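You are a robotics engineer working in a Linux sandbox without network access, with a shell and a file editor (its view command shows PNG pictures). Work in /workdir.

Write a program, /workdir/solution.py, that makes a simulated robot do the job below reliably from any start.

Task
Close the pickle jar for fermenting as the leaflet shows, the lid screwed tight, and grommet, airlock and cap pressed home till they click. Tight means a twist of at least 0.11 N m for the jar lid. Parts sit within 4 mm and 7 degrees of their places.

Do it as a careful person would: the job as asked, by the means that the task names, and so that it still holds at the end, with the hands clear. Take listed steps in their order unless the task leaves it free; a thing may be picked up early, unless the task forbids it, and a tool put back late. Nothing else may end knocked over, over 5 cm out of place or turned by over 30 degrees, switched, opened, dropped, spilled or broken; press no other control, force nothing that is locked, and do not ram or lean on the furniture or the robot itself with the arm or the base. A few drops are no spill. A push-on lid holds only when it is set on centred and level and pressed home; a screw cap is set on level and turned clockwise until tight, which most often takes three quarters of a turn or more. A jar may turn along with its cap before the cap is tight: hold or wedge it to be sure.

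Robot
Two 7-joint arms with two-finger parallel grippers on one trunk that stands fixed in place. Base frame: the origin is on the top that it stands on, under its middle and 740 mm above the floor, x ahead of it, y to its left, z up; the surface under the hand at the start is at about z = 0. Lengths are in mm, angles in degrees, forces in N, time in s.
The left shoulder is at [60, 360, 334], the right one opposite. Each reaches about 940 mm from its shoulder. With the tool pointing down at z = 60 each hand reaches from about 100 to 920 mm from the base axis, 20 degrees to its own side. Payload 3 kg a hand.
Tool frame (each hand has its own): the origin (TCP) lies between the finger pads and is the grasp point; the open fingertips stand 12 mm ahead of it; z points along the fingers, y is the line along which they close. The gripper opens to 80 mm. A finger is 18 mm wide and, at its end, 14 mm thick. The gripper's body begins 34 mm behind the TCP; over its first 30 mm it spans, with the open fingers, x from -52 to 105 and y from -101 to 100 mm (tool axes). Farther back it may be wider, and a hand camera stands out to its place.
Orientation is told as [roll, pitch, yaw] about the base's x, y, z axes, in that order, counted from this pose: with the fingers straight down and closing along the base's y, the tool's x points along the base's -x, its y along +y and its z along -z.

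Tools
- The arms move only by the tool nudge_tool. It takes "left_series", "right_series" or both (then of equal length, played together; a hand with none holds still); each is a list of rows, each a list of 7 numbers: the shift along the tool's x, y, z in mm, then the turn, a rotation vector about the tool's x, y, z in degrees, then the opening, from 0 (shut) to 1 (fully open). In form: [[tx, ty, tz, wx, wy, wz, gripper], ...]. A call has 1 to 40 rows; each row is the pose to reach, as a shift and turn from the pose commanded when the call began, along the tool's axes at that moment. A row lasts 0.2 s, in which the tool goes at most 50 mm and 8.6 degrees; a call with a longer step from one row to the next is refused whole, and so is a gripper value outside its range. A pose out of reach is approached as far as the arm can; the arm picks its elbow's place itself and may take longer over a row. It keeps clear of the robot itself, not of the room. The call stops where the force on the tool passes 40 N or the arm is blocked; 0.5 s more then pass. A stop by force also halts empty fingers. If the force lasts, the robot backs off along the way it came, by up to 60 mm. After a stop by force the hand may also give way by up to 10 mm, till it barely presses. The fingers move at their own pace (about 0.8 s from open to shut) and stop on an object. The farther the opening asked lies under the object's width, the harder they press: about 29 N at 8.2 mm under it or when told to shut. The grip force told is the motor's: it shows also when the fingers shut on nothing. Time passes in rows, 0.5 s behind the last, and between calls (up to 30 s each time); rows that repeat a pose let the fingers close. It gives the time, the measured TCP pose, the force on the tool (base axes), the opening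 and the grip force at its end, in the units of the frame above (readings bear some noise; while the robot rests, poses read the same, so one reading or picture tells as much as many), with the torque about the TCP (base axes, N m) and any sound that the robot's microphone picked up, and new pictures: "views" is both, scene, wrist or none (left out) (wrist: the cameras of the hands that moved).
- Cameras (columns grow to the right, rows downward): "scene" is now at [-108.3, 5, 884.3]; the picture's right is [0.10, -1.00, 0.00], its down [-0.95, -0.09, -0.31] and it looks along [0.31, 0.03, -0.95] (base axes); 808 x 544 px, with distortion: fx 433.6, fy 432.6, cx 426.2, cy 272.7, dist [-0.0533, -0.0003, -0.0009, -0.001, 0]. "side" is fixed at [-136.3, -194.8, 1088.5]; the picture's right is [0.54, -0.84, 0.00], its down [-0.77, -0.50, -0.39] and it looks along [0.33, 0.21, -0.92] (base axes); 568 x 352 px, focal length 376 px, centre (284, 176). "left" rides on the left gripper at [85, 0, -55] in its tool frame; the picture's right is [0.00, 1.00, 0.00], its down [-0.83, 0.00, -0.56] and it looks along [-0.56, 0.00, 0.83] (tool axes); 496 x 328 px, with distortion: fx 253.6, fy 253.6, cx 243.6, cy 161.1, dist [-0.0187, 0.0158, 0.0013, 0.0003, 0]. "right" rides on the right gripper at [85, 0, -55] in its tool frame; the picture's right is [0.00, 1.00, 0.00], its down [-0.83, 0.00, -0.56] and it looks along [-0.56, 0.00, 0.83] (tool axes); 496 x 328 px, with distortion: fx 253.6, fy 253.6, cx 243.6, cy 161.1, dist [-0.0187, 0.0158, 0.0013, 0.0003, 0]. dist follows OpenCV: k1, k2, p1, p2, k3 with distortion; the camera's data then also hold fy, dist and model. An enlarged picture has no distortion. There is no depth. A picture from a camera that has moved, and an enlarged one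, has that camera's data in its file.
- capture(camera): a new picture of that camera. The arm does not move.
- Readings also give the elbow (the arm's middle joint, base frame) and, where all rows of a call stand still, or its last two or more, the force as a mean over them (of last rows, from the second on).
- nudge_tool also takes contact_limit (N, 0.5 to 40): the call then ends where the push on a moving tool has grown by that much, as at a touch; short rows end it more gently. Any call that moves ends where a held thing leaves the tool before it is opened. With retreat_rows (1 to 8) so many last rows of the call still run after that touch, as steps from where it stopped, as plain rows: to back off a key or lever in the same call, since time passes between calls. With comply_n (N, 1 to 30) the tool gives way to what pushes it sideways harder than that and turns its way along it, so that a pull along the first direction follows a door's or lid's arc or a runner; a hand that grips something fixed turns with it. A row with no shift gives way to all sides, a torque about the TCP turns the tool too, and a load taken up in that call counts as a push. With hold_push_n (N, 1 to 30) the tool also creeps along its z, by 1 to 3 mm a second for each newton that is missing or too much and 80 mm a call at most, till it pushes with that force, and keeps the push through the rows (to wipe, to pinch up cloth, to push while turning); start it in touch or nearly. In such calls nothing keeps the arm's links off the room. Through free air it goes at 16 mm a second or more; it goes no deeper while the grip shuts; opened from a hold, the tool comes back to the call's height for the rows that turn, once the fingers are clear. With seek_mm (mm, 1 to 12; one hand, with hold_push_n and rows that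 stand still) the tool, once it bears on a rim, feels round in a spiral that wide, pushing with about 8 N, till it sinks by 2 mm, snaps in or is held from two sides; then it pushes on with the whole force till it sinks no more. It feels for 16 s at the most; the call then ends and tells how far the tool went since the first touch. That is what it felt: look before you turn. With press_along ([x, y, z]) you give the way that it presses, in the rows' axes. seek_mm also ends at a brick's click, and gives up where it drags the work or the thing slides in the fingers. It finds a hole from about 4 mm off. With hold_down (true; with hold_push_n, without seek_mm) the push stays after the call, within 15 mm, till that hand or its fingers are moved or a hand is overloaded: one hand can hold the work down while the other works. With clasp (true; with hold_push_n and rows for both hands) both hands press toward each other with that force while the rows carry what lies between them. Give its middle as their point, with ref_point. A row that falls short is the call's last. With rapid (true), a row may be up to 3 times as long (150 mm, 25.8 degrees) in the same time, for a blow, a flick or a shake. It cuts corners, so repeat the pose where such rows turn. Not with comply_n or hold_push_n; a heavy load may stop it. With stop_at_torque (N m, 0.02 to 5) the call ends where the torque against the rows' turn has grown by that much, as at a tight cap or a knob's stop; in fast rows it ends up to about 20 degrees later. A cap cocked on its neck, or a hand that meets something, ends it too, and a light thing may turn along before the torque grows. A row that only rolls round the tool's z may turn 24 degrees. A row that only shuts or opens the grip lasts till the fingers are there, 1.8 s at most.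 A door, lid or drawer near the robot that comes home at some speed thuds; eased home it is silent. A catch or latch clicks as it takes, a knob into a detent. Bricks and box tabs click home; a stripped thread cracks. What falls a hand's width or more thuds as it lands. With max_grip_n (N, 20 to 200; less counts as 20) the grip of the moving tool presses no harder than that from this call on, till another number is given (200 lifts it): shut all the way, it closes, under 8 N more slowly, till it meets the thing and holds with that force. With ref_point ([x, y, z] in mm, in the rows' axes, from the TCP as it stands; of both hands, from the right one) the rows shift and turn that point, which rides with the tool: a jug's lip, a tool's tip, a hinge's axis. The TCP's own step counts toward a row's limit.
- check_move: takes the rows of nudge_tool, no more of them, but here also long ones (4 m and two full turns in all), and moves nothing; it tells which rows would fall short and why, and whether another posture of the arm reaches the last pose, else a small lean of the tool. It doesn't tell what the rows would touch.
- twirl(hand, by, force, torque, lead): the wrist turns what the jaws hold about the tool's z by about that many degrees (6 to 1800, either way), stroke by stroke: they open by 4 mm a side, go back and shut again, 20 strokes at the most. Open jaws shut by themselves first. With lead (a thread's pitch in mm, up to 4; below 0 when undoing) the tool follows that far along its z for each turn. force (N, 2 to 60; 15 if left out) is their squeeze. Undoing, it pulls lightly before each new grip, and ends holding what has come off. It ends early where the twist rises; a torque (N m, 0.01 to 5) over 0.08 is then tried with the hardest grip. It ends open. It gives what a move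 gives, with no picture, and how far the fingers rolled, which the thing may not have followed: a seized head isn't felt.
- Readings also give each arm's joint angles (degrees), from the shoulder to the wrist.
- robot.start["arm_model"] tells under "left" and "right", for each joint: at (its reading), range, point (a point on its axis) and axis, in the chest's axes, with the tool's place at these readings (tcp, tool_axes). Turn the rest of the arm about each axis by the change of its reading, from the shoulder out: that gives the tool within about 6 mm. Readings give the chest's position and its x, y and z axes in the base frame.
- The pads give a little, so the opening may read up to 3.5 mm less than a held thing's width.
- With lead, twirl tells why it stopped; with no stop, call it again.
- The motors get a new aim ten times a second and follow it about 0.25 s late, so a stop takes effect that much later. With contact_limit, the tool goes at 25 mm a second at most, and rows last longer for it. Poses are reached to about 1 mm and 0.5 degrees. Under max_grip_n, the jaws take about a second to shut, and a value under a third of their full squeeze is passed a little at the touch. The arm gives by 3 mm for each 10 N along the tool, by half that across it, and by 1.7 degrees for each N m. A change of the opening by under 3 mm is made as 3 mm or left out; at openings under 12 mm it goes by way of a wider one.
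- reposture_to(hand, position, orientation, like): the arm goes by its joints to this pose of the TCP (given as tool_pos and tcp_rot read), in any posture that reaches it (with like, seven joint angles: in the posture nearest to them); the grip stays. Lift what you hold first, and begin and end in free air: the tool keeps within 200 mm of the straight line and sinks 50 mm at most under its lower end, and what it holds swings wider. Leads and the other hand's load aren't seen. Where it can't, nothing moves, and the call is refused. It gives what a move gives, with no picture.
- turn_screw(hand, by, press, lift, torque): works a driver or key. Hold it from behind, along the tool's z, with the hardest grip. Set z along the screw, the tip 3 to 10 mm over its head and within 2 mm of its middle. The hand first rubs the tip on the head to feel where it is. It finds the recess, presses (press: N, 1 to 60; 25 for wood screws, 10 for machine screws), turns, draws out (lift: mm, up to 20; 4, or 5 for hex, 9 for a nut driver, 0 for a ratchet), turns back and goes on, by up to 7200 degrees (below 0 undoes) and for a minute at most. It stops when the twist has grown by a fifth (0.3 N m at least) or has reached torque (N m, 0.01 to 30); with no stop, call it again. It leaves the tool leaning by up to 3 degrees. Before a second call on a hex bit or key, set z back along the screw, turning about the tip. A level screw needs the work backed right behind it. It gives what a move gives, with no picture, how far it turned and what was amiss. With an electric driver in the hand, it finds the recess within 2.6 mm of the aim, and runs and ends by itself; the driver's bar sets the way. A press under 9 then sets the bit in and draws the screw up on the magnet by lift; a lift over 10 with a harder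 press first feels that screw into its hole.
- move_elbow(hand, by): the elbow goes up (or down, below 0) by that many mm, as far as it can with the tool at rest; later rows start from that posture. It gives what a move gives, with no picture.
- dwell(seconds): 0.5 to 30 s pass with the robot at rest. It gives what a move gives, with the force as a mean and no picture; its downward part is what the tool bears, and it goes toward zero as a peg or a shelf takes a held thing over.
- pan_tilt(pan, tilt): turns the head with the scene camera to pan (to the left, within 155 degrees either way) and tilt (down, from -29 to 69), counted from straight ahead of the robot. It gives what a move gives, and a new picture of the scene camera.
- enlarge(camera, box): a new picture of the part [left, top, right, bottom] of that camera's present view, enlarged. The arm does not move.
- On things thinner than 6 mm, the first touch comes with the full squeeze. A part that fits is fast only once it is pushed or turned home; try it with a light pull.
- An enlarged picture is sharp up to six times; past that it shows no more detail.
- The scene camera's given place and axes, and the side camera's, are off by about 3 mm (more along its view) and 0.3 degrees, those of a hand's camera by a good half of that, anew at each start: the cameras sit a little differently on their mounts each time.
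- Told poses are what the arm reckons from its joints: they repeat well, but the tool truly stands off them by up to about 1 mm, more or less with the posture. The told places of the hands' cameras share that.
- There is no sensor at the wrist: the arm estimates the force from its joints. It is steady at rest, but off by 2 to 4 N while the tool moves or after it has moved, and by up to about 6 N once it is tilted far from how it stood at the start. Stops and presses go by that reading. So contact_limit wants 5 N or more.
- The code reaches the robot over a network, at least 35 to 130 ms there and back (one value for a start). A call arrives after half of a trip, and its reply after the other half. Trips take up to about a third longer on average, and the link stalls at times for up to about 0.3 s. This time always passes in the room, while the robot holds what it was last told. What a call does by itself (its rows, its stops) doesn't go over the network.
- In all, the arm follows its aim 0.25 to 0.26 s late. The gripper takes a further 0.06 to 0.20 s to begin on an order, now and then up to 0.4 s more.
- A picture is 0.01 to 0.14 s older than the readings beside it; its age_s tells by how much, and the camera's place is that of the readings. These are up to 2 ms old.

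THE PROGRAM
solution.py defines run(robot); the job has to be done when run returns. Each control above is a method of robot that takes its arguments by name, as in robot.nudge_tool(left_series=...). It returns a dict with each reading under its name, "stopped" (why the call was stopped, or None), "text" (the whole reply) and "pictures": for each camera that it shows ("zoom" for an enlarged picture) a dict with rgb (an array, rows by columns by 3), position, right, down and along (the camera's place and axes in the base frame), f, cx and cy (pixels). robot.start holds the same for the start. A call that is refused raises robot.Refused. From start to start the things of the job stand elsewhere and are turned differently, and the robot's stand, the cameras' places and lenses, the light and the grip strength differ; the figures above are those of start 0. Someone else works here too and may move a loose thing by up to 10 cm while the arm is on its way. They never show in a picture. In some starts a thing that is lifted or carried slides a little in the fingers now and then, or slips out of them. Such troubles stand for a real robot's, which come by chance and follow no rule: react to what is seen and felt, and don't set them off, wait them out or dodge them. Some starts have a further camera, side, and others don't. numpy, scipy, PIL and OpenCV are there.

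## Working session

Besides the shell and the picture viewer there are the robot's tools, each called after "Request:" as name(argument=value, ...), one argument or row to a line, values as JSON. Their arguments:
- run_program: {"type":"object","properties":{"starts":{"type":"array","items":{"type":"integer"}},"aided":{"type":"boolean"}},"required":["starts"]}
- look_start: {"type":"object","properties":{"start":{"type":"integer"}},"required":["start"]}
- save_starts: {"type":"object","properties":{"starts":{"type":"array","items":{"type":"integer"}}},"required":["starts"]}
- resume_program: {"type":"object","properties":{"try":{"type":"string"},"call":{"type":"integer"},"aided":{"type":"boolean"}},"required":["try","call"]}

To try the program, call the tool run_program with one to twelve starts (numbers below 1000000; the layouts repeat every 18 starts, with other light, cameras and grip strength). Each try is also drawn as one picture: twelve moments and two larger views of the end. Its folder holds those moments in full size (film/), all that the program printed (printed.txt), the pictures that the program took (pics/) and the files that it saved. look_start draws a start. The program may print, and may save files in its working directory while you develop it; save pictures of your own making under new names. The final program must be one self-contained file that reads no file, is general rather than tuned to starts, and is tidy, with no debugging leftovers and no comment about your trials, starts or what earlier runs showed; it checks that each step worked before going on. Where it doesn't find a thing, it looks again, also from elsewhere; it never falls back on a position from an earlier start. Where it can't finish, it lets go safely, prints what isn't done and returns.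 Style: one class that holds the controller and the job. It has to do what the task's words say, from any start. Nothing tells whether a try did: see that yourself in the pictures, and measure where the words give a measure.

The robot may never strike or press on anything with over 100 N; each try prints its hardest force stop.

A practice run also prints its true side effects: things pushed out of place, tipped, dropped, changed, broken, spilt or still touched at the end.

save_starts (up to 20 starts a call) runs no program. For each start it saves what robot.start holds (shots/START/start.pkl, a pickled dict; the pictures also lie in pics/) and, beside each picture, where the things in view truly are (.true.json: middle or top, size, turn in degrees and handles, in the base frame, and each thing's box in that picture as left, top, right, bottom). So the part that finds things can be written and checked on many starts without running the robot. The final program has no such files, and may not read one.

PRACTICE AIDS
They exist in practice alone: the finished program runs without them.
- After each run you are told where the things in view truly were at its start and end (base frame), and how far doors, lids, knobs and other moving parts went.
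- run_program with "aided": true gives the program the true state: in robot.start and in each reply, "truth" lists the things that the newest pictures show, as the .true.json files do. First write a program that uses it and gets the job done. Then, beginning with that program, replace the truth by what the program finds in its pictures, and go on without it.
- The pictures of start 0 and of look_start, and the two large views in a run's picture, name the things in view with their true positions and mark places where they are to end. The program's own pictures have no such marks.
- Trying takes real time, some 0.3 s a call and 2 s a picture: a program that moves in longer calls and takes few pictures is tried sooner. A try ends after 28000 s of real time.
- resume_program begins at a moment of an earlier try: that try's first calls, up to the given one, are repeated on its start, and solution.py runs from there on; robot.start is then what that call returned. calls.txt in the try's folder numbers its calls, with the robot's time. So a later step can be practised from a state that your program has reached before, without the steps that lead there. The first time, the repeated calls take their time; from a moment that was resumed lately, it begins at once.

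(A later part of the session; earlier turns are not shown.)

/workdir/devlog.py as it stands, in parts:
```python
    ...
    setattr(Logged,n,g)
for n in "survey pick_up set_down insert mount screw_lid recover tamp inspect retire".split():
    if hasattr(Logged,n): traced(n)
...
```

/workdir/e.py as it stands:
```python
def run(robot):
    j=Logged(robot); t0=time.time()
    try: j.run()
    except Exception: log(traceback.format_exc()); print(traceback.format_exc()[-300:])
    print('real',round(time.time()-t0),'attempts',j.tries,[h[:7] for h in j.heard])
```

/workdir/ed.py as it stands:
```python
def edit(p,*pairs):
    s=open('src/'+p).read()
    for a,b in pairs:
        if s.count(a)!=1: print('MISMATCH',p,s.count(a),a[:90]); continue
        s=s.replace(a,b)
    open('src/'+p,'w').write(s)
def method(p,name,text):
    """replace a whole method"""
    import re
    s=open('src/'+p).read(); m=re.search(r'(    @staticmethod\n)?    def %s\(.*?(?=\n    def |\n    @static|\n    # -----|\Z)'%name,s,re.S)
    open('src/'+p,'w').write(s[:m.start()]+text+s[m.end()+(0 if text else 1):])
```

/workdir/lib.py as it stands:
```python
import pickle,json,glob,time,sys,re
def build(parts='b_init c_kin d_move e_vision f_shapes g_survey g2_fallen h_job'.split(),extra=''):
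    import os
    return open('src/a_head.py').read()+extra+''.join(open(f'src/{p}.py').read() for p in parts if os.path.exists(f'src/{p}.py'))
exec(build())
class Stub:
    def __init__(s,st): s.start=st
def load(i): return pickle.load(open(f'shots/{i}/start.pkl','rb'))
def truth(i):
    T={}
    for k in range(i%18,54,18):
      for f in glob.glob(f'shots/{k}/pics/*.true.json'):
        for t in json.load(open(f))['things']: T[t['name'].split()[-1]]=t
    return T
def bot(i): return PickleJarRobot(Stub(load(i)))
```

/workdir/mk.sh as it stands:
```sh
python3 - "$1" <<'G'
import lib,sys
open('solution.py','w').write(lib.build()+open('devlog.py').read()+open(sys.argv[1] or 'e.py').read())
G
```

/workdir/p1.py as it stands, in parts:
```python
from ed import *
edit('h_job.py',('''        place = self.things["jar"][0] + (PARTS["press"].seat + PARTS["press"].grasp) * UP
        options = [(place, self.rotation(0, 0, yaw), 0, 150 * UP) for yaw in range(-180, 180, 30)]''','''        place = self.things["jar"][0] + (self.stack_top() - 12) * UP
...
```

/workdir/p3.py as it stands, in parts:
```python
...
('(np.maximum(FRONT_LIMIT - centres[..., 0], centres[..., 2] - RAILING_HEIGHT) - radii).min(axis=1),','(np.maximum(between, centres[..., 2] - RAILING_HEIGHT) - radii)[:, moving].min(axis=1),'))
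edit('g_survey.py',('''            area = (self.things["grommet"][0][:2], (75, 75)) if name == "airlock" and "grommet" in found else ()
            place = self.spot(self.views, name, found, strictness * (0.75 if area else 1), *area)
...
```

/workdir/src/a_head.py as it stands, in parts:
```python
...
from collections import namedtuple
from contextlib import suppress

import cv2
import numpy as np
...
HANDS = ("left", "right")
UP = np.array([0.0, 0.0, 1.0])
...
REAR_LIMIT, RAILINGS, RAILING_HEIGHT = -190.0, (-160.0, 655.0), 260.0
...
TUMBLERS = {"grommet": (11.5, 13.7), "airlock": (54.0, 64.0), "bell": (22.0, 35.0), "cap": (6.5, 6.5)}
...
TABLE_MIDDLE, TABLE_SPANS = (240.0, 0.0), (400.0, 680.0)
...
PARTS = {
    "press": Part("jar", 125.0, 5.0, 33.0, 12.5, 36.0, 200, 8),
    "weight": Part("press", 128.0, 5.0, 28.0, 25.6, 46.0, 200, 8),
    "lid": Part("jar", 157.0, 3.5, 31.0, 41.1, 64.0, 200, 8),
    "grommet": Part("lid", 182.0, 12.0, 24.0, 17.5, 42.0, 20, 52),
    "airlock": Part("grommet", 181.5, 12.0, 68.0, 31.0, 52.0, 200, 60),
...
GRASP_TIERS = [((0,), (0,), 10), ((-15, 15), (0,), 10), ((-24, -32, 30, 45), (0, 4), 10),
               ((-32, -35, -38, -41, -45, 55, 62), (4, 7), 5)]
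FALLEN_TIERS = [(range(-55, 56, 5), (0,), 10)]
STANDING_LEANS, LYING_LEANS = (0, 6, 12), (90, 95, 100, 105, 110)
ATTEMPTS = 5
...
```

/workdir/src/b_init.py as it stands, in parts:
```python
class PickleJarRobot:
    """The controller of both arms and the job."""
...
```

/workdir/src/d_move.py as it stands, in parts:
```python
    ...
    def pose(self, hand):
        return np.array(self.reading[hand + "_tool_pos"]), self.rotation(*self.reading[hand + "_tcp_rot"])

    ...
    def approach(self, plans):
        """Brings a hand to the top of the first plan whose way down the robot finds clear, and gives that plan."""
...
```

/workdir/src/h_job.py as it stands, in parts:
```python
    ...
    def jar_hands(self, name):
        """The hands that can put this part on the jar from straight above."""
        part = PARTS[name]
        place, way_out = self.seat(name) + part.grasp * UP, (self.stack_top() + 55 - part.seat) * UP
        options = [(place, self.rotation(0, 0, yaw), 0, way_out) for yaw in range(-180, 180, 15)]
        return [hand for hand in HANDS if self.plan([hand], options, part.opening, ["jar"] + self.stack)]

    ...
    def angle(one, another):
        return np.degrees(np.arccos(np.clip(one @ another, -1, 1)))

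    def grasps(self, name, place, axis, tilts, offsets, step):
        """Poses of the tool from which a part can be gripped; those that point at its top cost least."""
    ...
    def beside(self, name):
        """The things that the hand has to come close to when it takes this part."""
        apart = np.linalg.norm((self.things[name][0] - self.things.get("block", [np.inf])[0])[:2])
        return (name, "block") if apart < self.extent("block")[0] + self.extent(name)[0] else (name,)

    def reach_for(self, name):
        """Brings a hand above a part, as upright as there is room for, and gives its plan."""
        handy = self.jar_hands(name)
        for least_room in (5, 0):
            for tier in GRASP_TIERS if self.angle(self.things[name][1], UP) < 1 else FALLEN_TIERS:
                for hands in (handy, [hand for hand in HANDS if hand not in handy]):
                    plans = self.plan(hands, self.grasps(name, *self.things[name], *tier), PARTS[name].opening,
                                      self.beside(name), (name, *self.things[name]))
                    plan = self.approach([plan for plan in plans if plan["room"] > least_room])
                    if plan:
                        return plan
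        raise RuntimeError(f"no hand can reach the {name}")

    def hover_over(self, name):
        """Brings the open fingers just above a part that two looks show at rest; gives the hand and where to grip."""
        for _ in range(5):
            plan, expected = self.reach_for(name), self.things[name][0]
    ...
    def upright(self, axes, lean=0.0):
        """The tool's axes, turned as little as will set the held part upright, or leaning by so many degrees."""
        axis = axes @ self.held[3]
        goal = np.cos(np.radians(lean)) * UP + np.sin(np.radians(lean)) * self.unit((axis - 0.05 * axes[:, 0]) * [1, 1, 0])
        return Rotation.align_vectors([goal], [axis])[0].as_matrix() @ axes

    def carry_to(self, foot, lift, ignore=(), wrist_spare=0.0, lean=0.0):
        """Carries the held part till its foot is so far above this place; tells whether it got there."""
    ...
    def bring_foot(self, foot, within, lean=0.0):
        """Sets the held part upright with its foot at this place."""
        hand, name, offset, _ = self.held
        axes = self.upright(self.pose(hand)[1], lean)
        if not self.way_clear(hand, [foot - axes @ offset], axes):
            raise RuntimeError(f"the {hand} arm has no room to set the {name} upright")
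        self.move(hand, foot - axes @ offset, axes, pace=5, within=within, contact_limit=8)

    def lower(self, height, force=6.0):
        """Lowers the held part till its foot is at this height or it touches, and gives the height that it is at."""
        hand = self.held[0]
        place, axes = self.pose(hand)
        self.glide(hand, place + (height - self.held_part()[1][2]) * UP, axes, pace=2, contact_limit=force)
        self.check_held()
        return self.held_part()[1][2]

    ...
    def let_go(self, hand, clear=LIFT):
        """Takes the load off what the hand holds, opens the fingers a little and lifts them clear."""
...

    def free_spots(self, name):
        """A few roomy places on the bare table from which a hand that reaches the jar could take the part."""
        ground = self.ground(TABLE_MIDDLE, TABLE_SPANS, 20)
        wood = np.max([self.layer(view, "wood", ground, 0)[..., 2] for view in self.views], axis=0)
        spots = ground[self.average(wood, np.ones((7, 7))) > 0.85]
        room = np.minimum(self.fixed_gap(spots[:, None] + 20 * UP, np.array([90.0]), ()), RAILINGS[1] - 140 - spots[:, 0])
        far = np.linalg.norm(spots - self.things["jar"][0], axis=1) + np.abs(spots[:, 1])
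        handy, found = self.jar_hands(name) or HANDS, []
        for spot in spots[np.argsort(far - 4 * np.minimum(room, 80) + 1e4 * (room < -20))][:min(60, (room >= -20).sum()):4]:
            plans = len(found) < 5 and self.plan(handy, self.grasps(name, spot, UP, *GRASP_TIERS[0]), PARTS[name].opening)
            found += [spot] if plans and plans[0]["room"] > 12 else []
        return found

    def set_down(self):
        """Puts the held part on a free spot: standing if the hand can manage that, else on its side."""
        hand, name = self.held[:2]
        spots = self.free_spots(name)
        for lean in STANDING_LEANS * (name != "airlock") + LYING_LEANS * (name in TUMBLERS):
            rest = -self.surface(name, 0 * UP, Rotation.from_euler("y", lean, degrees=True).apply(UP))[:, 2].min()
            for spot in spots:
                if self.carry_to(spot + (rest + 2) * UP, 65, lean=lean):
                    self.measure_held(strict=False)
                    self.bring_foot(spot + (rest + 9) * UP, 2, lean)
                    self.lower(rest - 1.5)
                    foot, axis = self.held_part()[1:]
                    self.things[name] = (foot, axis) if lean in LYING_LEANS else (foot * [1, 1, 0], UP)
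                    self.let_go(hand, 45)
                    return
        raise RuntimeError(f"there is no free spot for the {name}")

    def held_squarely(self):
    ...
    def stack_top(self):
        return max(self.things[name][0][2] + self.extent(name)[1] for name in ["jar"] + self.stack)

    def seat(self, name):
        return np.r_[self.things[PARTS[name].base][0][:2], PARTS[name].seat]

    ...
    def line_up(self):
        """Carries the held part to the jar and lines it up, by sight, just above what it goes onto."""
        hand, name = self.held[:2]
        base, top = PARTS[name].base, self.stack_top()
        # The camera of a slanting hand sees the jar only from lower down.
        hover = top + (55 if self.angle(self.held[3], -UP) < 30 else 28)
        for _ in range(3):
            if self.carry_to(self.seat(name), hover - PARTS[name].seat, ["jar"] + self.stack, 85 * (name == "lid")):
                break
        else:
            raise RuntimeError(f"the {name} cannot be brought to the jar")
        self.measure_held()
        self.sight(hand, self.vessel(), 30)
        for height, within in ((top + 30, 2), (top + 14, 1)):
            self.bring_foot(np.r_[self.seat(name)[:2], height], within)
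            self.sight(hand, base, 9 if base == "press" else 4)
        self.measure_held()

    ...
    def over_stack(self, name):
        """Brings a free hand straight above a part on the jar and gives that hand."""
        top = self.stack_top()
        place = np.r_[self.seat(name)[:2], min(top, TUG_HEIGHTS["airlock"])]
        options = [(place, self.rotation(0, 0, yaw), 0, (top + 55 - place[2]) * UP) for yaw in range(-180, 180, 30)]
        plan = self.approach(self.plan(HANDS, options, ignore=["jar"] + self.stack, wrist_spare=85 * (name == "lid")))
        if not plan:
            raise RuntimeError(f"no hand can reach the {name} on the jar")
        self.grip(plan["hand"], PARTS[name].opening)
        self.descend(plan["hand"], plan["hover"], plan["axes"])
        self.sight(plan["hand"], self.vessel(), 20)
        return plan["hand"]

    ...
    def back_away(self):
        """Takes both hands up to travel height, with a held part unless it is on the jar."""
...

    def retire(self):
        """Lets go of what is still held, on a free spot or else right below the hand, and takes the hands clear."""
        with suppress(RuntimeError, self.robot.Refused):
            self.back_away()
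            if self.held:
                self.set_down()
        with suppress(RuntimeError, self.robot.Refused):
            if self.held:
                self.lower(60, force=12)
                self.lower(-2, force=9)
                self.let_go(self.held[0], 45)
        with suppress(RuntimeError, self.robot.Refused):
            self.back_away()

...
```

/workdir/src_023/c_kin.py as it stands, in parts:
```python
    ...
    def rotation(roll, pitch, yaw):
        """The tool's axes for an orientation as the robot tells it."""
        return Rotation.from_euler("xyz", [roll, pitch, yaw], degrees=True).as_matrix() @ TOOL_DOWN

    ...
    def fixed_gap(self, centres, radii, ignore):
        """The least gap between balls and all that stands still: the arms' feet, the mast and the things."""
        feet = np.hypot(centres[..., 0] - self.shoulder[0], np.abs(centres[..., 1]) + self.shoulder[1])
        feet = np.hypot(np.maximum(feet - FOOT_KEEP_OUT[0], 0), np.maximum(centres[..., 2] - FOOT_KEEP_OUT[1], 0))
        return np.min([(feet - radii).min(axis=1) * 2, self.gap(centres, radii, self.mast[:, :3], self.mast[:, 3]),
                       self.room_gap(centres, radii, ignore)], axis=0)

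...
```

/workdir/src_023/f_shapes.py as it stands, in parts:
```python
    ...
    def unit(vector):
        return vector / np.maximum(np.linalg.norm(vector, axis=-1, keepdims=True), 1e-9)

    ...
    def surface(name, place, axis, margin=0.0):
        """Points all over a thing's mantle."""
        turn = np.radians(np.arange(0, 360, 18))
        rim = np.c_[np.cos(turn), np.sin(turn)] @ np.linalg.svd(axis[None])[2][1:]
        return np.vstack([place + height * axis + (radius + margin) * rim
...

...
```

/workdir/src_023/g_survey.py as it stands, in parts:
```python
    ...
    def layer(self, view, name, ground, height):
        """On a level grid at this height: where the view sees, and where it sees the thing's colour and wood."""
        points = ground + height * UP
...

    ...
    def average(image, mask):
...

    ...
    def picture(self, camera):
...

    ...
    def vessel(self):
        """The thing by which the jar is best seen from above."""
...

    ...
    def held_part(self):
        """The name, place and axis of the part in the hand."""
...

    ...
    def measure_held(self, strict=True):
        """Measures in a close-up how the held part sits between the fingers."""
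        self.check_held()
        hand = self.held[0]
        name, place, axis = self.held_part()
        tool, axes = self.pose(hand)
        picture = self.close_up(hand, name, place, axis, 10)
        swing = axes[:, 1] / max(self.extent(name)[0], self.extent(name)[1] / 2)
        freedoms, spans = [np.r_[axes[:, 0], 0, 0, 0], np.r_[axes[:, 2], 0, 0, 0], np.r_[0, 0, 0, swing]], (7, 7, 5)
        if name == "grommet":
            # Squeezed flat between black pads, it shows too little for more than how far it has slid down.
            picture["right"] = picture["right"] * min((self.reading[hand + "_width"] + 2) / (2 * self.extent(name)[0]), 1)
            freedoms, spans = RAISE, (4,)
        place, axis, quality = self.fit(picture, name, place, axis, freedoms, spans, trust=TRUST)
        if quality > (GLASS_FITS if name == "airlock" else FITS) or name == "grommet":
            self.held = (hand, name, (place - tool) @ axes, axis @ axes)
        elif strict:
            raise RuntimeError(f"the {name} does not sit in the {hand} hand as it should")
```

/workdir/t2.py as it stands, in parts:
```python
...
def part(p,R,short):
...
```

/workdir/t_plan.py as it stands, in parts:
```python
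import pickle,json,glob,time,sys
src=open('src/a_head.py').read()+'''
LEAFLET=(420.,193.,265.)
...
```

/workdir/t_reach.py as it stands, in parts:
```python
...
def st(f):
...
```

View /workdir/v/a.png

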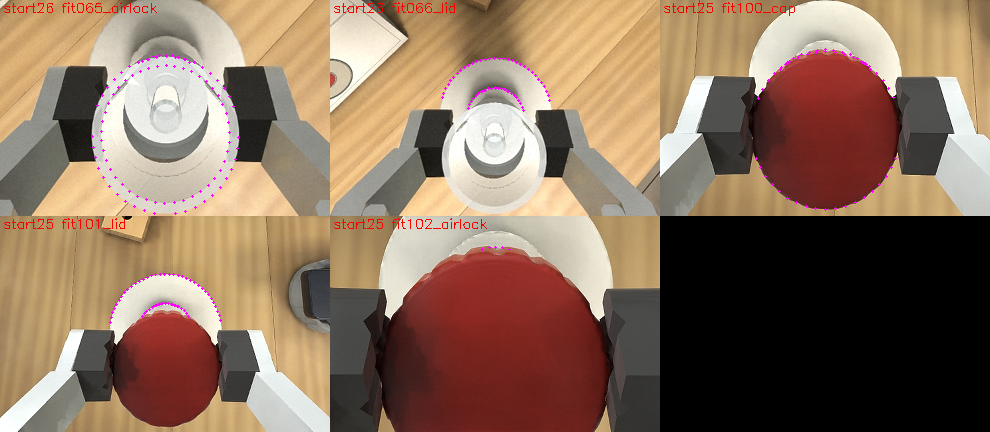

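```bash
cd /workdir; python3 - <<'E'
from ed import *
method('h_job.py','reach_for','''    def reach_for(self, name):
        """Brings a hand above a part, as upright as there is room for, and gives its plan."""
        handy, standing = self.jar_hands(name), self.angle(self.things[name][1], UP) < 1
        choices = list(product((5, 0), GRASP_TIERS if standing else FALLEN_TIERS, (True, False)))
        if name == "airlock":
            # It cannot be stood on the table for the other hand to take.
            choices.sort(key=lambda choice: not choice[2])
        for least_room, tier, direct in choices:
            plans = self.plan([hand for hand in HANDS if (hand in handy) == direct],
                              self.grasps(name, *self.things[name], *tier), PARTS[name].opening,
                              self.beside(name), (name, *self.things[name]))
            plan = self.approach([plan for plan in plans if plan["room"] > least_room])
            if plan:
                return plan
        raise RuntimeError(f"no hand can reach the {name}")
''')
method('h_job.py','free_spots','''    def free_spots(self, name):
        """A few roomy places on the bare table, if possible where a hand that reaches the jar could take the part."""
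        ground = self.ground(TABLE_MIDDLE, TABLE_SPANS, 20)
        wood = np.max([self.layer(view, "wood", ground, 0)[..., 2] for view in self.views], axis=0)
        spots = ground[self.average(wood, np.ones((7, 7))) > 0.85]
        room = np.minimum(self.fixed_gap(spots[:, None] + 20 * UP, np.array([90.0]), ()), RAILINGS[1] - 140 - spots[:, 0])
        far = np.linalg.norm(spots - self.things["jar"][0], axis=1) + np.abs(spots[:, 1])
        spots = spots[np.argsort(far - 4 * np.minimum(room, 80) + 1e4 * (room < -20))][:min(60, (room >= -20).sum()):4]
        handy, found = self.jar_hands(name) or HANDS, []
        for spot in spots:
            plans = len(found) < 5 and self.plan(handy, self.grasps(name, spot, UP, *GRASP_TIERS[0]), PARTS[name].opening)
            found += [spot] if plans and plans[0]["room"] > 12 else []
        return found or list(spots[:5])
''')
method('h_job.py','set_down','''    def set_down(self):
        """Puts the held part on a free spot: standing if the hand can manage that, else on its side or as it is held."""
        hand, name, _, axis = self.held
        spots, leans = self.free_spots(name), STANDING_LEANS * (name != "airlock")
        for lean in leans + (*LYING_LEANS, self.angle(axis, -UP)) * (name in TUMBLERS):
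            rest = -self.surface(name, 0 * UP, Rotation.from_euler("y", lean, degrees=True).apply(UP))[:, 2].min()
            for spot in spots:
                if self.carry_to(spot + (rest + 2) * UP, 65, lean=lean):
                    self.measure_held(strict=False)
                    self.bring_foot(spot + (rest + 9) * UP, 2, lean)
                    self.lower(rest - 1.5)
                    foot, axis = self.held_part()[1:]
                    self.things[name] = (foot * [1, 1, 0], UP) if lean in leans else (foot, axis)
                    self.let_go(hand, 45)
                    return
        raise RuntimeError(f"there is no free spot for the {name}")
''')
method('h_job.py','retire','''    def retire(self):
        """Sets down what is still held and takes the hands clear."""
        for _ in range(3):
            with suppress(RuntimeError, self.robot.Refused):
                self.back_away()
                if not self.held:
                    return
                self.set_down()
''')
edit('a_head.py',("(90, 95, 100, 105, 110)","(90, 95, 100, 105, 110, 75, 60)"),("from contextlib import suppress\n","from contextlib import suppress\nfrom itertools import product\n"))
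edit('h_job.py',('''        for height, within in ((top + 30, 2), (top + 14, 1)):
''','''        # From a camera that is tilted up, the held part hides all but the lid.
        base = self.vessel() if self.pose(hand)[1][2, 0] > 0.2 else PARTS[name].base
        for height, within in ((top + 30, 2), (top + 14, 1)):
'''),("        base, top = PARTS[name].base, self.stack_top()\n","        top = self.stack_top()\n"))
edit('g_survey.py',('''        if name == "grommet":
            # Squeezed''','''        if self.angle(self.unit(picture["position"] - tool), axis) < 32:
            # Seen from its end, it does not show how it leans.
            freedoms, spans = freedoms[:2], spans[:2]
        if name == "grommet":
            # Squeezed'''))
E
python3 - <<'E'
from t_reach import *
for t in (0,15,24,30,45): 
    A=PickleJarRobot.rotation(0,t,0); print(t,PickleJarRobot.angle(PickleJarRobot.unit(A@[85,0,-55]),UP))
j,d=st('runs/022_start23/view083.pkl')
name='airlock'
for tilt in (45,30,-38):
    A=j.rotation(0,tilt,0); j.held=('left',name,(-70*UP)@A,UP@A); foot=j.seat(name)
    turns=[j.upright(j.rotation(0,0,y)) for y in range(-180,180,15)]
    P=j.plan(['left'],[(foot-a@j.held[2],a,0,47*UP) for a in turns],52,['jar']+j.stack,(name,foot,UP)); print(tilt,len(P),P and P[0]['room'])
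for hand in HANDS:
  A=j.rotation(0,0,0); j.held=(hand,name,(-68*UP)@A,UP@A)
  for lean in (75,60):
    foot=np.array([280,30,4.]); turns=[j.upright(j.rotation(0,0,y),lean) for y in range(-180,180,15)]
    P=j.plan([hand],[(foot-a@j.held[2],a,0,65*UP) for a in turns],52,(),(name,foot,UP)); print(hand,lean,len(P),P and (P[0]['room'],P[0]['axes'][2,0]))
E
```

```text
0 57.094757077012105
15 42.094757077012105
24 33.09475707701211
30 27.094757077012115
45 12.094757077012119
45 147 43.58030241984275
30 166 33.3973078066347
-38 182 28.81877248450118
left 75 0 []
left 60 200 (np.float64(27.05771365940057), np.float64(0.8660254037844386))
right 75 0 []
right 60 137 (np.float64(26.137300714518197), np.float64(0.8660254037844387))
```

```bash
cd /workdir; sed -i 's/recover tamp inspect retire/recover tamp tug secure inspect retire/' devlog.py; sed -i 's/\[h\[:7\] for h in j.heard\]/"|".join(j.heard)/' e.py; sh mk.sh; python3 -c "import ast;ast.parse(open('solution.py').read())"; python3 -m pyflakes solution.py 2>/dev/null | head
```

```text
(no output)
```

Request:
run_program(
  starts=[23,26,41,44,31,29,32,20,25,64,65,66],
  aided=true,
)

```text
start 23: the program ran to its end; ended at 941 s after 608 calls; force stops 0; side effects: none; picture: runs/034_start23/film.png
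truly, at the start (base frame, mm): pickle jar middle [114.0, -169.0, 85.0], turned 63.0 degrees; pickle press middle [-45.0, -179.0, 20.0], turned 100.0 degrees; stoneware weight middle [235.0, -16.0, 15.0], turned 90.0 degrees; airlock bell middle [176.0, -425.0, 22.0], turned 96.0 degrees; jar lid middle [286.0, -315.0, 17.0], turned 96.0 degrees; rubber grommet middle [121.0, 104.0, 29.0], turned 119.0 degrees; airlock middle [91.0, 158.0, 49.0], turned 119.0 degrees; dust cap middle [213.0, 127.0, 7.0], turned 85.0 degrees
truly, at the end (base frame, mm): pickle jar middle [115.0, -169.0, 85.0], turned 64.0 degrees; pickle press middle [116.0, -170.0, 145.0], turned 123.0 degrees; stoneware weight middle [116.0, -170.0, 142.0], turned 78.0 degrees; airlock bell middle [117.0, -168.0, 239.0], turned -141.0 degrees; jar lid middle [115.0, -169.0, 174.0], turned -80.0 degrees; rubber grommet middle [115.0, -169.0, 192.0], turned -48.0 degrees; airlock middle [115.0, -169.0, 222.0], turned -141.0 degrees; dust cap middle [115.0, -169.0, 260.0], turned -5.0 degrees
The jar is closed: press, weight, lid, grommet, airlock, bell, cap are in their places.
real 4442 attempts [] snap|snap|snap, pop|snap

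start 26: the program ran to its end; ended at 613 s after 437 calls; force stops 0; side effects: none; picture: runs/034_start26/film.png
truly, at the start (base frame, mm): pickle jar middle [404.0, 225.0, 85.0], turned 100.0 degrees; pickle press middle [382.0, 39.0, 20.0], turned 88.0 degrees; stoneware weight middle [401.0, 432.0, 15.0], turned 60.0 degrees; airlock bell middle [452.0, -109.0, 22.0], turned 61.0 degrees; jar lid middle [515.0, 97.0, 17.0], turned 85.0 degrees; rubber grommet middle [264.0, 328.0, 29.0], turned 111.0 degrees; airlock middle [242.0, 386.0, 49.0], turned 111.0 degrees; dust cap middle [342.0, 568.0, 7.0], turned 58.0 degrees; parts block middle [252.0, 358.0, 14.0], turned 111.0 degrees
truly, at the end (base frame, mm): pickle jar middle [404.0, 226.0, 85.0], turned 97.0 degrees; pickle press middle [403.0, 227.0, 145.0], turned 62.0 degrees; stoneware weight middle [403.0, 227.0, 142.0], turned 27.0 degrees; airlock bell middle [403.0, 227.0, 239.0], turned 101.0 degrees; jar lid middle [404.0, 226.0, 174.0], turned -167.0 degrees; rubber grommet middle [403.0, 227.0, 192.0], turned 28.0 degrees; airlock middle [403.0, 227.0, 222.0], turned 42.0 degrees; dust cap middle [403.0, 227.0, 260.0], turned 8.0 degrees; parts block middle [252.0, 358.0, 14.0], turned 111.0 degrees
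The jar is closed: press, weight, lid, grommet, airlock, bell, cap are in their places.
real 3370 attempts ['lid'] snap|snap|snap

start 41: the program ran to its end; ended at 967 s after 580 calls; force stops 0; side effects: none; picture: runs/034_start41/film.png
truly, at the start (base frame, mm): pickle jar middle [114.0, -169.0, 85.0], turned 63.0 degrees; pickle press middle [-45.0, -179.0, 20.0], turned 100.0 degrees; stoneware weight middle [235.0, -16.0, 15.0], turned 90.0 degrees; airlock bell middle [176.0, -425.0, 22.0], turned 96.0 degrees; jar lid middle [286.0, -315.0, 17.0], turned 96.0 degrees; rubber grommet middle [121.0, 104.0, 29.0], turned 119.0 degrees; airlock middle [91.0, 158.0, 49.0], turned 119.0 degrees; dust cap middle [213.0, 127.0, 7.0], turned 85.0 degrees
truly, at the end (base frame, mm): pickle jar middle [120.0, -175.0, 85.0], turned 49.0 degrees; pickle press middle [122.0, -176.0, 145.0], turned -68.0 degrees; stoneware weight middle [123.0, -176.0, 142.0], turned 67.0 degrees; airlock bell middle [119.0, -175.0, 239.0], turned -164.0 degrees; jar lid middle [120.0, -175.0, 174.0], turned -78.0 degrees; rubber grommet middle [120.0, -175.0, 192.0], turned -83.0 degrees; airlock middle [120.0, -175.0, 222.0], turned -67.0 degrees; dust cap middle [120.0, -175.0, 260.0], turned 5.0 degrees
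The jar is closed: press, weight, lid, grommet, airlock, bell, cap are in their places.
real 4450 attempts [] snap|snap|snap, pop|snap

start 44: the program ran to its end; ended at 1148 s after 714 calls; force stops 0; side effects: none; picture: runs/034_start44/film.png
truly, at the start (base frame, mm): pickle jar middle [404.0, 225.0, 85.0], turned 100.0 degrees; pickle press middle [382.0, 39.0, 20.0], turned 88.0 degrees; stoneware weight middle [401.0, 432.0, 15.0], turned 60.0 degrees; airlock bell middle [452.0, -109.0, 22.0], turned 61.0 degrees; jar lid middle [515.0, 97.0, 17.0], turned 85.0 degrees; rubber grommet middle [264.0, 328.0, 29.0], turned 111.0 degrees; airlock middle [242.0, 386.0, 49.0], turned 111.0 degrees; dust cap middle [342.0, 568.0, 7.0], turned 58.0 degrees; parts block middle [252.0, 358.0, 14.0], turned 111.0 degrees; leaflet middle [158.0, -10.0, 133.0], turned 91.0 degrees
truly, at the end (base frame, mm): pickle jar middle [405.0, 228.0, 85.0], turned 96.0 degrees; pickle press middle [406.0, 227.0, 145.0], turned 60.0 degrees; stoneware weight middle [406.0, 228.0, 142.0], turned 26.0 degrees; airlock bell middle [406.0, 227.0, 239.0], turned 92.0 degrees; jar lid middle [405.0, 228.0, 174.0], turned -138.0 degrees; rubber grommet middle [405.0, 228.0, 192.0], turned 45.0 degrees; airlock middle [405.0, 228.0, 222.0], turned 91.0 degrees; dust cap middle [419.0, 1.0, 7.0], turned 90.0 degrees; cinnamon roll middle [352.0, -758.0, 18.0], turned 90.0 degrees; lemon bar middle [438.0, -758.0, 15.0], turned 86.0 degrees; jam tart middle [352.0, -686.0, 14.0], turned 90.0 degrees; baking tin middle [395.0, -722.0, 4.0], turned 90.0 degrees; brownie middle [438.0, -686.0, 16.0], turned 95.0 degrees; white pizza box inner wall middle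 [395.0, -860.0, 2.0], turned to 0.0 degrees (shut 90.0, open 0.0); white pizza box wall top middle [395.0, -886.0, 2.0], turned to -0.0 degrees (shut 90.0, open 0.0); white pizza box front wall middle [395.0, -913.0, 2.0], turned to -0.0 degrees (shut 90.0, open 0.0)
truly, parts that move: white pizza box inner wall turns from 90 (shut) to 0 (open) degrees: 0 at the start, 0 to 0 on the way, 0 at the end; white pizza box wall top turns from 90 (shut) to 0 (open) degrees: -0 at the start, -0 to -0 on the way, -0 at the end; white pizza box right front ear turns from 90 (shut) to 0 (open) degrees: -0 at the start, -0 to -0 on the way, -0 at the end; white pizza box front wall turns from 90 (shut) to 0 (open) degrees: -0 at the start, -0 to -0 on the way, -0 at the end
Stopped, because the cap does not stand where it was seen. Not done: cap
real 4659 attempts ['cap', 'cap', 'cap', 'cap'] snap|snap|thud

start 31: the program ran to its end; ended at 647 s after 416 calls; force stops 0; side effects: none; picture: runs/034_start31/film.png
truly, at the start (base frame, mm): pickle jar middle [193.0, 16.0, 85.0], turned -104.0 degrees; pickle press middle [282.0, 162.0, 20.0], turned -89.0 degrees; stoneware weight middle [129.0, -160.0, 15.0], turned -74.0 degrees; airlock bell middle [254.0, 242.0, 22.0], turned -85.0 degrees; jar lid middle [77.0, 210.0, 17.0], turned -124.0 degrees; rubber grommet middle [274.0, -169.0, 29.0], turned -121.0 degrees; airlock middle [243.0, -223.0, 49.0], turned -121.0 degrees; dust cap middle [230.0, -331.0, 7.0], turned -94.0 degrees; leaflet middle [487.0, 284.0, 133.0], turned -89.0 degrees
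truly, at the end (base frame, mm): pickle jar middle [191.0, 16.0, 85.0], turned -107.0 degrees; stoneware weight middle [191.0, 18.0, 142.0], turned -47.0 degrees; airlock bell middle [191.0, 15.0, 239.0], turned -75.0 degrees; jar lid middle [191.0, 16.0, 174.0], turned 68.0 degrees; rubber grommet middle [191.0, 16.0, 192.0], turned 24.0 degrees; airlock middle [191.0, 16.0, 222.0], turned -109.0 degrees; dust cap middle [191.0, 16.0, 260.0], turned -64.0 degrees; parts block middle [258.0, -197.0, 14.0], turned -121.0 degrees
The jar is closed: press, weight, lid, grommet, airlock, bell, cap are in their places.
real 3469 attempts [] snap|snap|pop|snap|snap

start 29: the program ran to its end; ended at 540 s after 372 calls; force stops 0; side effects: none; picture: runs/034_start29/film.png
truly, at the start (base frame, mm): pickle jar middle [139.0, 13.0, 85.0], turned -110.0 degrees; pickle press middle [263.0, 139.0, 20.0], turned -118.0 degrees; stoneware weight middle [192.0, -204.0, 15.0], turned -88.0 degrees; airlock bell middle [286.0, 302.0, 22.0], turned -109.0 degrees; jar lid middle [98.0, 205.0, 17.0], turned -85.0 degrees; rubber grommet middle [331.0, -79.0, 29.0], turned -77.0 degrees; airlock middle [345.0, -139.0, 49.0], turned -77.0 degrees; dust cap middle [115.0, -172.0, 7.0], turned -106.0 degrees; leaflet middle [521.0, 239.0, 133.0], turned -92.0 degrees; parts block middle [338.0, -110.0, 14.0], turned -77.0 degrees
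truly, at the end (base frame, mm): pickle jar middle [147.0, 15.0, 85.0], turned -112.0 degrees; pickle press middle [146.0, 16.0, 145.0], turned -79.0 degrees; airlock bell middle [147.0, 14.0, 239.0], turned -133.0 degrees; jar lid middle [147.0, 15.0, 174.0], turned 91.0 degrees; rubber grommet middle [147.0, 15.0, 192.0], turned -95.0 degrees; airlock middle [147.0, 15.0, 222.0], turned -43.0 degrees; dust cap middle [147.0, 15.0, 260.0], turned -113.0 degrees; parts block middle [338.0, -110.0, 14.0], turned -77.0 degrees
The jar is closed: press, weight, lid, grommet, airlock, bell, cap are in their places.
real 3095 attempts [] snap|snap|snap

start 32: the program ran to its end; ended at 710 s after 446 calls; force stops 0; side effects: none; picture: runs/034_start32/film.png
truly, at the start (base frame, mm): pickle jar middle [162.0, 33.0, 85.0], turned -85.0 degrees; pickle press middle [163.0, 199.0, 20.0], turned -97.0 degrees; stoneware weight middle [42.0, -109.0, 15.0], turned -121.0 degrees; airlock bell middle [237.0, 248.0, 22.0], turned -126.0 degrees; jar lid middle [12.0, 223.0, 17.0], turned -87.0 degrees; rubber grommet middle [204.0, -136.0, 29.0], turned -81.0 degrees; airlock middle [214.0, -198.0, 49.0], turned -81.0 degrees; dust cap middle [95.0, -209.0, 7.0], turned -107.0 degrees; leaflet middle [399.0, 167.0, 133.0], turned -97.0 degrees
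truly, at the end (base frame, mm): pickle jar middle [165.0, 32.0, 85.0], turned -96.0 degrees; pickle press middle [167.0, 32.0, 145.0], turned -118.0 degrees; stoneware weight middle [167.0, 33.0, 142.0], turned -121.0 degrees; airlock bell middle [166.0, 32.0, 239.0], turned -25.0 degrees; jar lid middle [165.0, 32.0, 174.0], turned -32.0 degrees; rubber grommet middle [165.0, 32.0, 192.0], turned 24.0 degrees; airlock middle [165.0, 32.0, 222.0], turned -80.0 degrees; dust cap middle [165.0, 32.0, 260.0], turned -132.0 degrees; leaflet middle [399.0, 167.0, 133.0], turned -97.0 degrees; parts block middle [209.0, -168.0, 14.0], turned -81.0 degrees
The jar is closed: press, weight, lid, grommet, airlock, bell, cap are in their places.
real 3689 attempts [] snap|snap|snap|pop|snap|pop|snap

start 20: the program ran to its end; ended at 874 s after 502 calls; force stops 0; side effects: none; picture: runs/034_start20/film.png
truly, at the start (base frame, mm): pickle jar middle [173.0, 55.0, 85.0], turned -116.0 degrees; pickle press middle [230.0, 177.0, 20.0], turned -90.0 degrees; stoneware weight middle [138.0, -184.0, 15.0], turned -95.0 degrees; airlock bell middle [166.0, 321.0, 22.0], turned -81.0 degrees; jar lid middle [24.0, 122.0, 17.0], turned -64.0 degrees; rubber grommet middle [342.0, -94.0, 29.0], turned -62.0 degrees; airlock middle [371.0, -149.0, 49.0], turned -62.0 degrees; dust cap middle [-5.0, -168.0, 7.0], turned -54.0 degrees; leaflet middle [432.0, 312.0, 133.0], turned -100.0 degrees
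truly, at the end (base frame, mm): pickle jar middle [174.0, 55.0, 85.0], turned -119.0 degrees; pickle press middle [175.0, 56.0, 145.0], turned 9.0 degrees; stoneware weight middle [175.0, 56.0, 142.0], turned -83.0 degrees; airlock bell middle [174.0, 55.0, 239.0], turned -41.0 degrees; jar lid middle [174.0, 55.0, 174.0], turned 98.0 degrees; rubber grommet middle [174.0, 55.0, 192.0], turned 10.0 degrees; airlock middle [174.0, 55.0, 222.0], turned -81.0 degrees; dust cap middle [174.0, 55.0, 260.0], turned -174.0 degrees
The jar is closed: press, weight, lid, grommet, airlock, bell, cap are in their places.
real 4253 attempts ['lid'] snap|snap|snap|pop|snap

start 25: the program ran to its end; ended at 1411 s after 786 calls; force stops 0; side effects: none; picture: runs/034_start25/film.png
truly, at the start (base frame, mm): pickle jar middle [229.0, 28.0, 85.0], turned -102.0 degrees; pickle press middle [224.0, 167.0, 20.0], turned -89.0 degrees; stoneware weight middle [145.0, -97.0, 15.0], turned -79.0 degrees; airlock bell middle [138.0, 247.0, 22.0], turned -92.0 degrees; jar lid middle [53.0, 183.0, 17.0], turned -107.0 degrees; rubber grommet middle [282.0, -114.0, 29.0], turned -106.0 degrees; airlock middle [265.0, -174.0, 49.0], turned -106.0 degrees; dust cap middle [-10.0, -231.0, 7.0], turned -59.0 degrees; parts block middle [274.0, -145.0, 14.0], turned -106.0 degrees; leaflet middle [421.0, 408.0, 133.0], turned -96.0 degrees
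truly, at the end (base frame, mm): pickle jar middle [229.0, 33.0, 85.0], turned -108.0 degrees; airlock bell middle [229.0, 33.0, 239.0], turned -81.0 degrees; jar lid middle [229.0, 33.0, 174.0], turned 36.0 degrees; rubber grommet middle [229.0, 33.0, 192.0], turned -109.0 degrees; airlock middle [229.0, 33.0, 222.0], turned -79.0 degrees; dust cap middle [229.0, 33.0, 260.0], turned -41.0 degrees; parts block middle [274.0, -145.0, 14.0], turned -106.0 degrees
The jar is closed: press, weight, lid, grommet, airlock, bell, cap are in their places.
real 5300 attempts ['weight', 'weight', 'airlock', 'airlock', 'bell'] snap|thud|snap|thud|snap, pop|snap

start 64: the program ran to its end; ended at 817 s after 486 calls; force stops 0; side effects: none; picture: runs/034_start64/film.png
truly, at the start (base frame, mm): pickle jar middle [148.0, -10.0, 85.0], turned -89.0 degrees; pickle press middle [227.0, 234.0, 20.0], turned -82.0 degrees; stoneware weight middle [86.0, -176.0, 15.0], turned -125.0 degrees; airlock bell middle [213.0, 316.0, 22.0], turned -130.0 degrees; jar lid middle [57.0, 216.0, 17.0], turned -89.0 degrees; rubber grommet middle [339.0, -97.0, 29.0], turned -102.0 degrees; airlock middle [326.0, -158.0, 49.0], turned -102.0 degrees; dust cap middle [223.0, -166.0, 7.0], turned -90.0 degrees; leaflet middle [468.0, 224.0, 133.0], turned -105.0 degrees; parts block middle [333.0, -129.0, 14.0], turned -102.0 degrees
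truly, at the end (base frame, mm): pickle jar middle [147.0, -5.0, 85.0], turned -103.0 degrees; pickle press middle [150.0, 1.0, 145.0], turned -107.0 degrees; stoneware weight middle [150.0, 1.0, 142.0], turned -140.0 degrees; airlock bell middle [147.0, -5.0, 239.0], turned -149.0 degrees; jar lid middle [147.0, -5.0, 174.0], turned 148.0 degrees; rubber grommet middle [147.0, -5.0, 192.0], turned -24.0 degrees; airlock middle [147.0, -5.0, 222.0], turned -112.0 degrees; dust cap middle [147.0, -5.0, 260.0], turned -65.0 degrees; parts block middle [333.0, -129.0, 14.0], turned -102.0 degrees
The jar is closed: press, weight, lid, grommet, airlock, bell, cap are in their places.
real 3869 attempts ['lid', 'lid'] thud|snap|snap|snap, pop|snap

start 65: the program ran to its end; ended at 538 s after 376 calls; force stops 0; side effects: none; picture: runs/034_start65/film.png
truly, at the start (base frame, mm): pickle jar middle [139.0, 13.0, 85.0], turned -110.0 degrees; pickle press middle [262.0, 139.0, 20.0], turned -118.0 degrees; stoneware weight middle [192.0, -204.0, 15.0], turned -88.0 degrees; airlock bell middle [286.0, 302.0, 22.0], turned -109.0 degrees; jar lid middle [98.0, 205.0, 17.0], turned -85.0 degrees; rubber grommet middle [331.0, -78.0, 29.0], turned -77.0 degrees; airlock middle [345.0, -139.0, 49.0], turned -77.0 degrees; dust cap middle [115.0, -172.0, 7.0], turned -106.0 degrees; leaflet middle [521.0, 240.0, 133.0], turned -92.0 degrees; parts block middle [338.0, -110.0, 14.0], turned -77.0 degrees
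truly, at the end (base frame, mm): pickle jar middle [138.0, 14.0, 85.0], turned -111.0 degrees; pickle press middle [144.0, 15.0, 145.0], turned -78.0 degrees; stoneware weight middle [145.0, 15.0, 142.0], turned -89.0 degrees; airlock bell middle [137.0, 15.0, 239.0], turned -129.0 degrees; jar lid middle [138.0, 14.0, 174.0], turned 85.0 degrees; rubber grommet middle [138.0, 15.0, 192.0], turned -35.0 degrees; airlock middle [138.0, 15.0, 222.0], turned -37.0 degrees; dust cap middle [138.0, 15.0, 260.0], turned -115.0 degrees
The jar is closed: press, weight, lid, grommet, airlock, bell, cap are in their places.
real 2941 attempts [] snap|snap|snap|pop|snap

start 66: the program ran to its end; ended at 698 s after 441 calls; force stops 0; side effects: none; picture: runs/034_start66/film.png
truly, at the start (base frame, mm): pickle jar middle [178.0, 8.0, 85.0], turned -101.0 degrees; pickle press middle [217.0, 175.0, 20.0], turned -65.0 degrees; stoneware weight middle [39.0, -119.0, 15.0], turned -76.0 degrees; airlock bell middle [182.0, 270.0, 22.0], turned -71.0 degrees; jar lid middle [74.0, 191.0, 17.0], turned -86.0 degrees; rubber grommet middle [314.0, -41.0, 29.0], turned -106.0 degrees; airlock middle [298.0, -101.0, 49.0], turned -106.0 degrees; dust cap middle [148.0, -215.0, 7.0], turned -109.0 degrees; leaflet middle [445.0, 269.0, 133.0], turned -100.0 degrees
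truly, at the end (base frame, mm): pickle jar middle [175.0, 9.0, 85.0], turned -103.0 degrees; pickle press middle [175.0, 9.0, 145.0], turned -65.0 degrees; stoneware weight middle [176.0, 9.0, 142.0], turned -177.0 degrees; airlock bell middle [175.0, 8.0, 239.0], turned -49.0 degrees; jar lid middle [175.0, 9.0, 174.0], turned 114.0 degrees; rubber grommet middle [175.0, 9.0, 192.0], turned -96.0 degrees; airlock middle [175.0, 9.0, 222.0], turned -74.0 degrees; dust cap middle [175.0, 9.0, 260.0], turned -99.0 degrees; parts block middle [306.0, -72.0, 14.0], turned -106.0 degrees
The jar is closed: press, weight, lid, grommet, airlock, bell, cap are in their places.
real 3655 attempts [] snap|snap|snap
```

```bash
cd /workdir; cat > t_press.py <<'E'
import pickle,glob,sys,re,numpy as np
for r in sys.argv[1:]:
    last=None; out=[]
    for f in sorted(glob.glob(f'runs/{r}/fit*.pkl')):
        T=pickle.load(open(f,'rb'))['truth']
        if 'press' in T and T['press']['centre'][2]>130 and T['press']['centre'][2]<150:
            v=(T['jar']['centre'][:2],T['press']['centre'][:2])
            if v!=last: out.append('%s %s %s'%(f.split('/')[-1][3:-4],[int(x) for x in v[0]],[int(a-b) for a,b in zip(v[1],v[0])])); last=v
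    print(r,'; '.join(out))
E
python3 t_press.py 034_start64 034_start65 034_start41 034_start32 034_start31
```

```text
034_start64 016_press [148, -10] [0, 1]; 028_weight [148, -9] [0, 1]; 056_lid [147, -9] [1, 3]; 057_lid [147, -8] [1, 2]; 058_lid [147, -8] [1, 4]; 059_lid [147, -6] [3, 7]; 060_lid [147, -5] [2, 6]; 073_grommet [147, -5] [3, 6]; 085_airlock [147, -5] [3, 7]; 123_cap [147, -5] [3, 6]
034_start65 016_press [139, 13] [-1, 1]; 028_weight [139, 13] [-1, 0]; 040_lid [138, 13] [0, 1]; 042_lid [138, 14] [0, 1]; 043_lid [138, 15] [0, 1]; 044_lid [137, 15] [1, 1]; 045_lid [138, 14] [0, 1]; 058_grommet [138, 14] [7, 3]; 096_cap [138, 14] [6, 1]
034_start41 023_press [114, -169] [1, 0]; 047_lid [115, -170] [0, 0]; 048_lid [115, -170] [1, 0]; 051_lid [119, -173] [1, 0]; 052_lid [120, -175] [0, 0]; 077_grommet [120, -175] [2, -1]
034_start32 016_press [162, 33] [0, 1]; 035_weight [162, 33] [0, 0]; 054_lid [162, 33] [1, 0]; 059_lid [164, 32] [1, 1]; 060_lid [165, 32] [1, 0]; 073_grommet [165, 32] [2, 0]
034_start31 018_press [193, 16] [1, 0]; 030_weight [193, 16] [1, 1]; 049_lid [193, 15] [1, 1]; 050_lid [193, 16] [1, 0]; 052_lid [193, 16] [0, 2]; 053_lid [192, 16] [0, 2]; 054_lid [191, 16] [0, 2]
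```

```bash
cd /workdir; for s in 31 32 20 65 23 41 25 64; do echo "--- $s"; awk '/^== mount cap/{c=1} c' runs/034_start$s/log.txt | grep -E '^(== (tamp|tug|sec)|!!)|heard' | sed -E 's/Mz.*w ([0-9.]+).*\[.heard: (.*).\]/w\1 \2/' | cut -c1-110 | tr '\n' ';'; echo; done
```

```text
--- 31
== tamp cap; 638.1 nudge l [190.8, 16.2, 278.4] [0.4, 0.1, -119.9] F [-5.0, 4.1, 25.4] w0.0 snap;
--- 32
== tamp cap; 682.4 nudge l [164.9, 32.6, 278.5] [0.6, -0.2, -119.9] F [0.7, 0.0, 26.3] w0.0 snap; 683.1 nudge l [164.7, 32.4, 278.5] [0.6, -0.1, -119.9] F [2.8, 1.9, 24.0] w0.0 pop; 683.9 nudge l [164.8, 32.6, 278.5] [0.5, -0.1, -119.9] F [1.1, -0.1, 19.2] w0.0 snap; 686.2 nudge l [164.1, 32.3, 278.7] [0.3, 0.1, -119.9] F [0.9, -0.1, 4.6] w0.0 pop; 687.8 nudge l [164.5, 32.6, 317.9] [0.2, 0.1, -119.9] F [-0.5, -0.3, -1.1] w0.0 snap;== secure cap;== tug cap;
--- 20
== tamp cap; 850.5 nudge l [174.5, 55.9, 278.4] [0.3, -0.2, -120.0] F [0.7, 0.3, 19.1] w0.0 snap; 852.8 nudge l [173.6, 55.9, 278.6] [0.1, 0.0, -120.0] F [2.3, -0.7, 6.9] w0.0 pop; 854.4 nudge l [173.4, 55.5, 318.6] [-0.2, 0.3, -120.0] F [1.6, -2.2, -1.7] w0.0 snap;== secure cap;== tug cap;
--- 65
== tamp cap; 512.6 nudge l [138.1, 14.9, 278.4] [0.2, -0.1, -120.3] F [2.9, -1.1, 17.7] w0.0 snap; 513.4 nudge l [138.0, 15.2, 278.4] [0.2, 0.0, -120.3] F [3.4, -2.3, 14.6] w0.0 pop; 516.4 nudge l [137.9, 14.5, 319.6] [-0.1, 0.3, -120.3] F [1.0, -0.8, 1.5] w0.0 snap;== secure cap;== tug cap;
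--- 23
== tamp cap; 918.6 nudge l [115.7, -170.0, 278.5] [0.1, -0.2, -120.3] F [1.0, 2.0, 17.1] w0.0 snap, pop; 919.4 nudge l [115.7, -170.0, 278.4] [0.0, -0.1, -120.3] F [0.8, 2.9, 14.2] w0.0 snap;== secure cap;== tug cap;
--- 41
== tamp cap; 941.5 nudge l [120.6, -174.0, 278.3] [0.3, -0.3, -120.0] F [0.1, 2.7, 18.3] w0.0 snap, pop; 942.3 nudge l [120.7, -174.0, 278.3] [0.3, -0.3, -120.0] F [-1.2, 2.1, 15.9] w0.0 snap;== secure cap;== tug cap;
--- 25
== tamp cap;1386.0 nudge r [230.1, 32.5, 278.6] [-0.3, 0.5, 120.1] F [1.1, -3.4, 14.3] w0.0 snap, pop;1386.8 nudge r [230.0, 32.5, 278.7] [-0.3, 0.6, 120.1] F [2.5, -3.0, 8.8] w0.0 snap;== secure cap;== tug cap;
--- 64
== tamp cap; 790.1 nudge l [147.6, -6.3, 278.8] [0.0, -0.3, -119.7] F [0.7, 0.9, 9.9] w0.0 snap, pop; 791.8 nudge l [147.5, -4.9, 278.6] [0.0, -0.3, -119.8] F [2.2, -2.4, 3.1] w0.0 snap;== secure cap;== tug cap;
```

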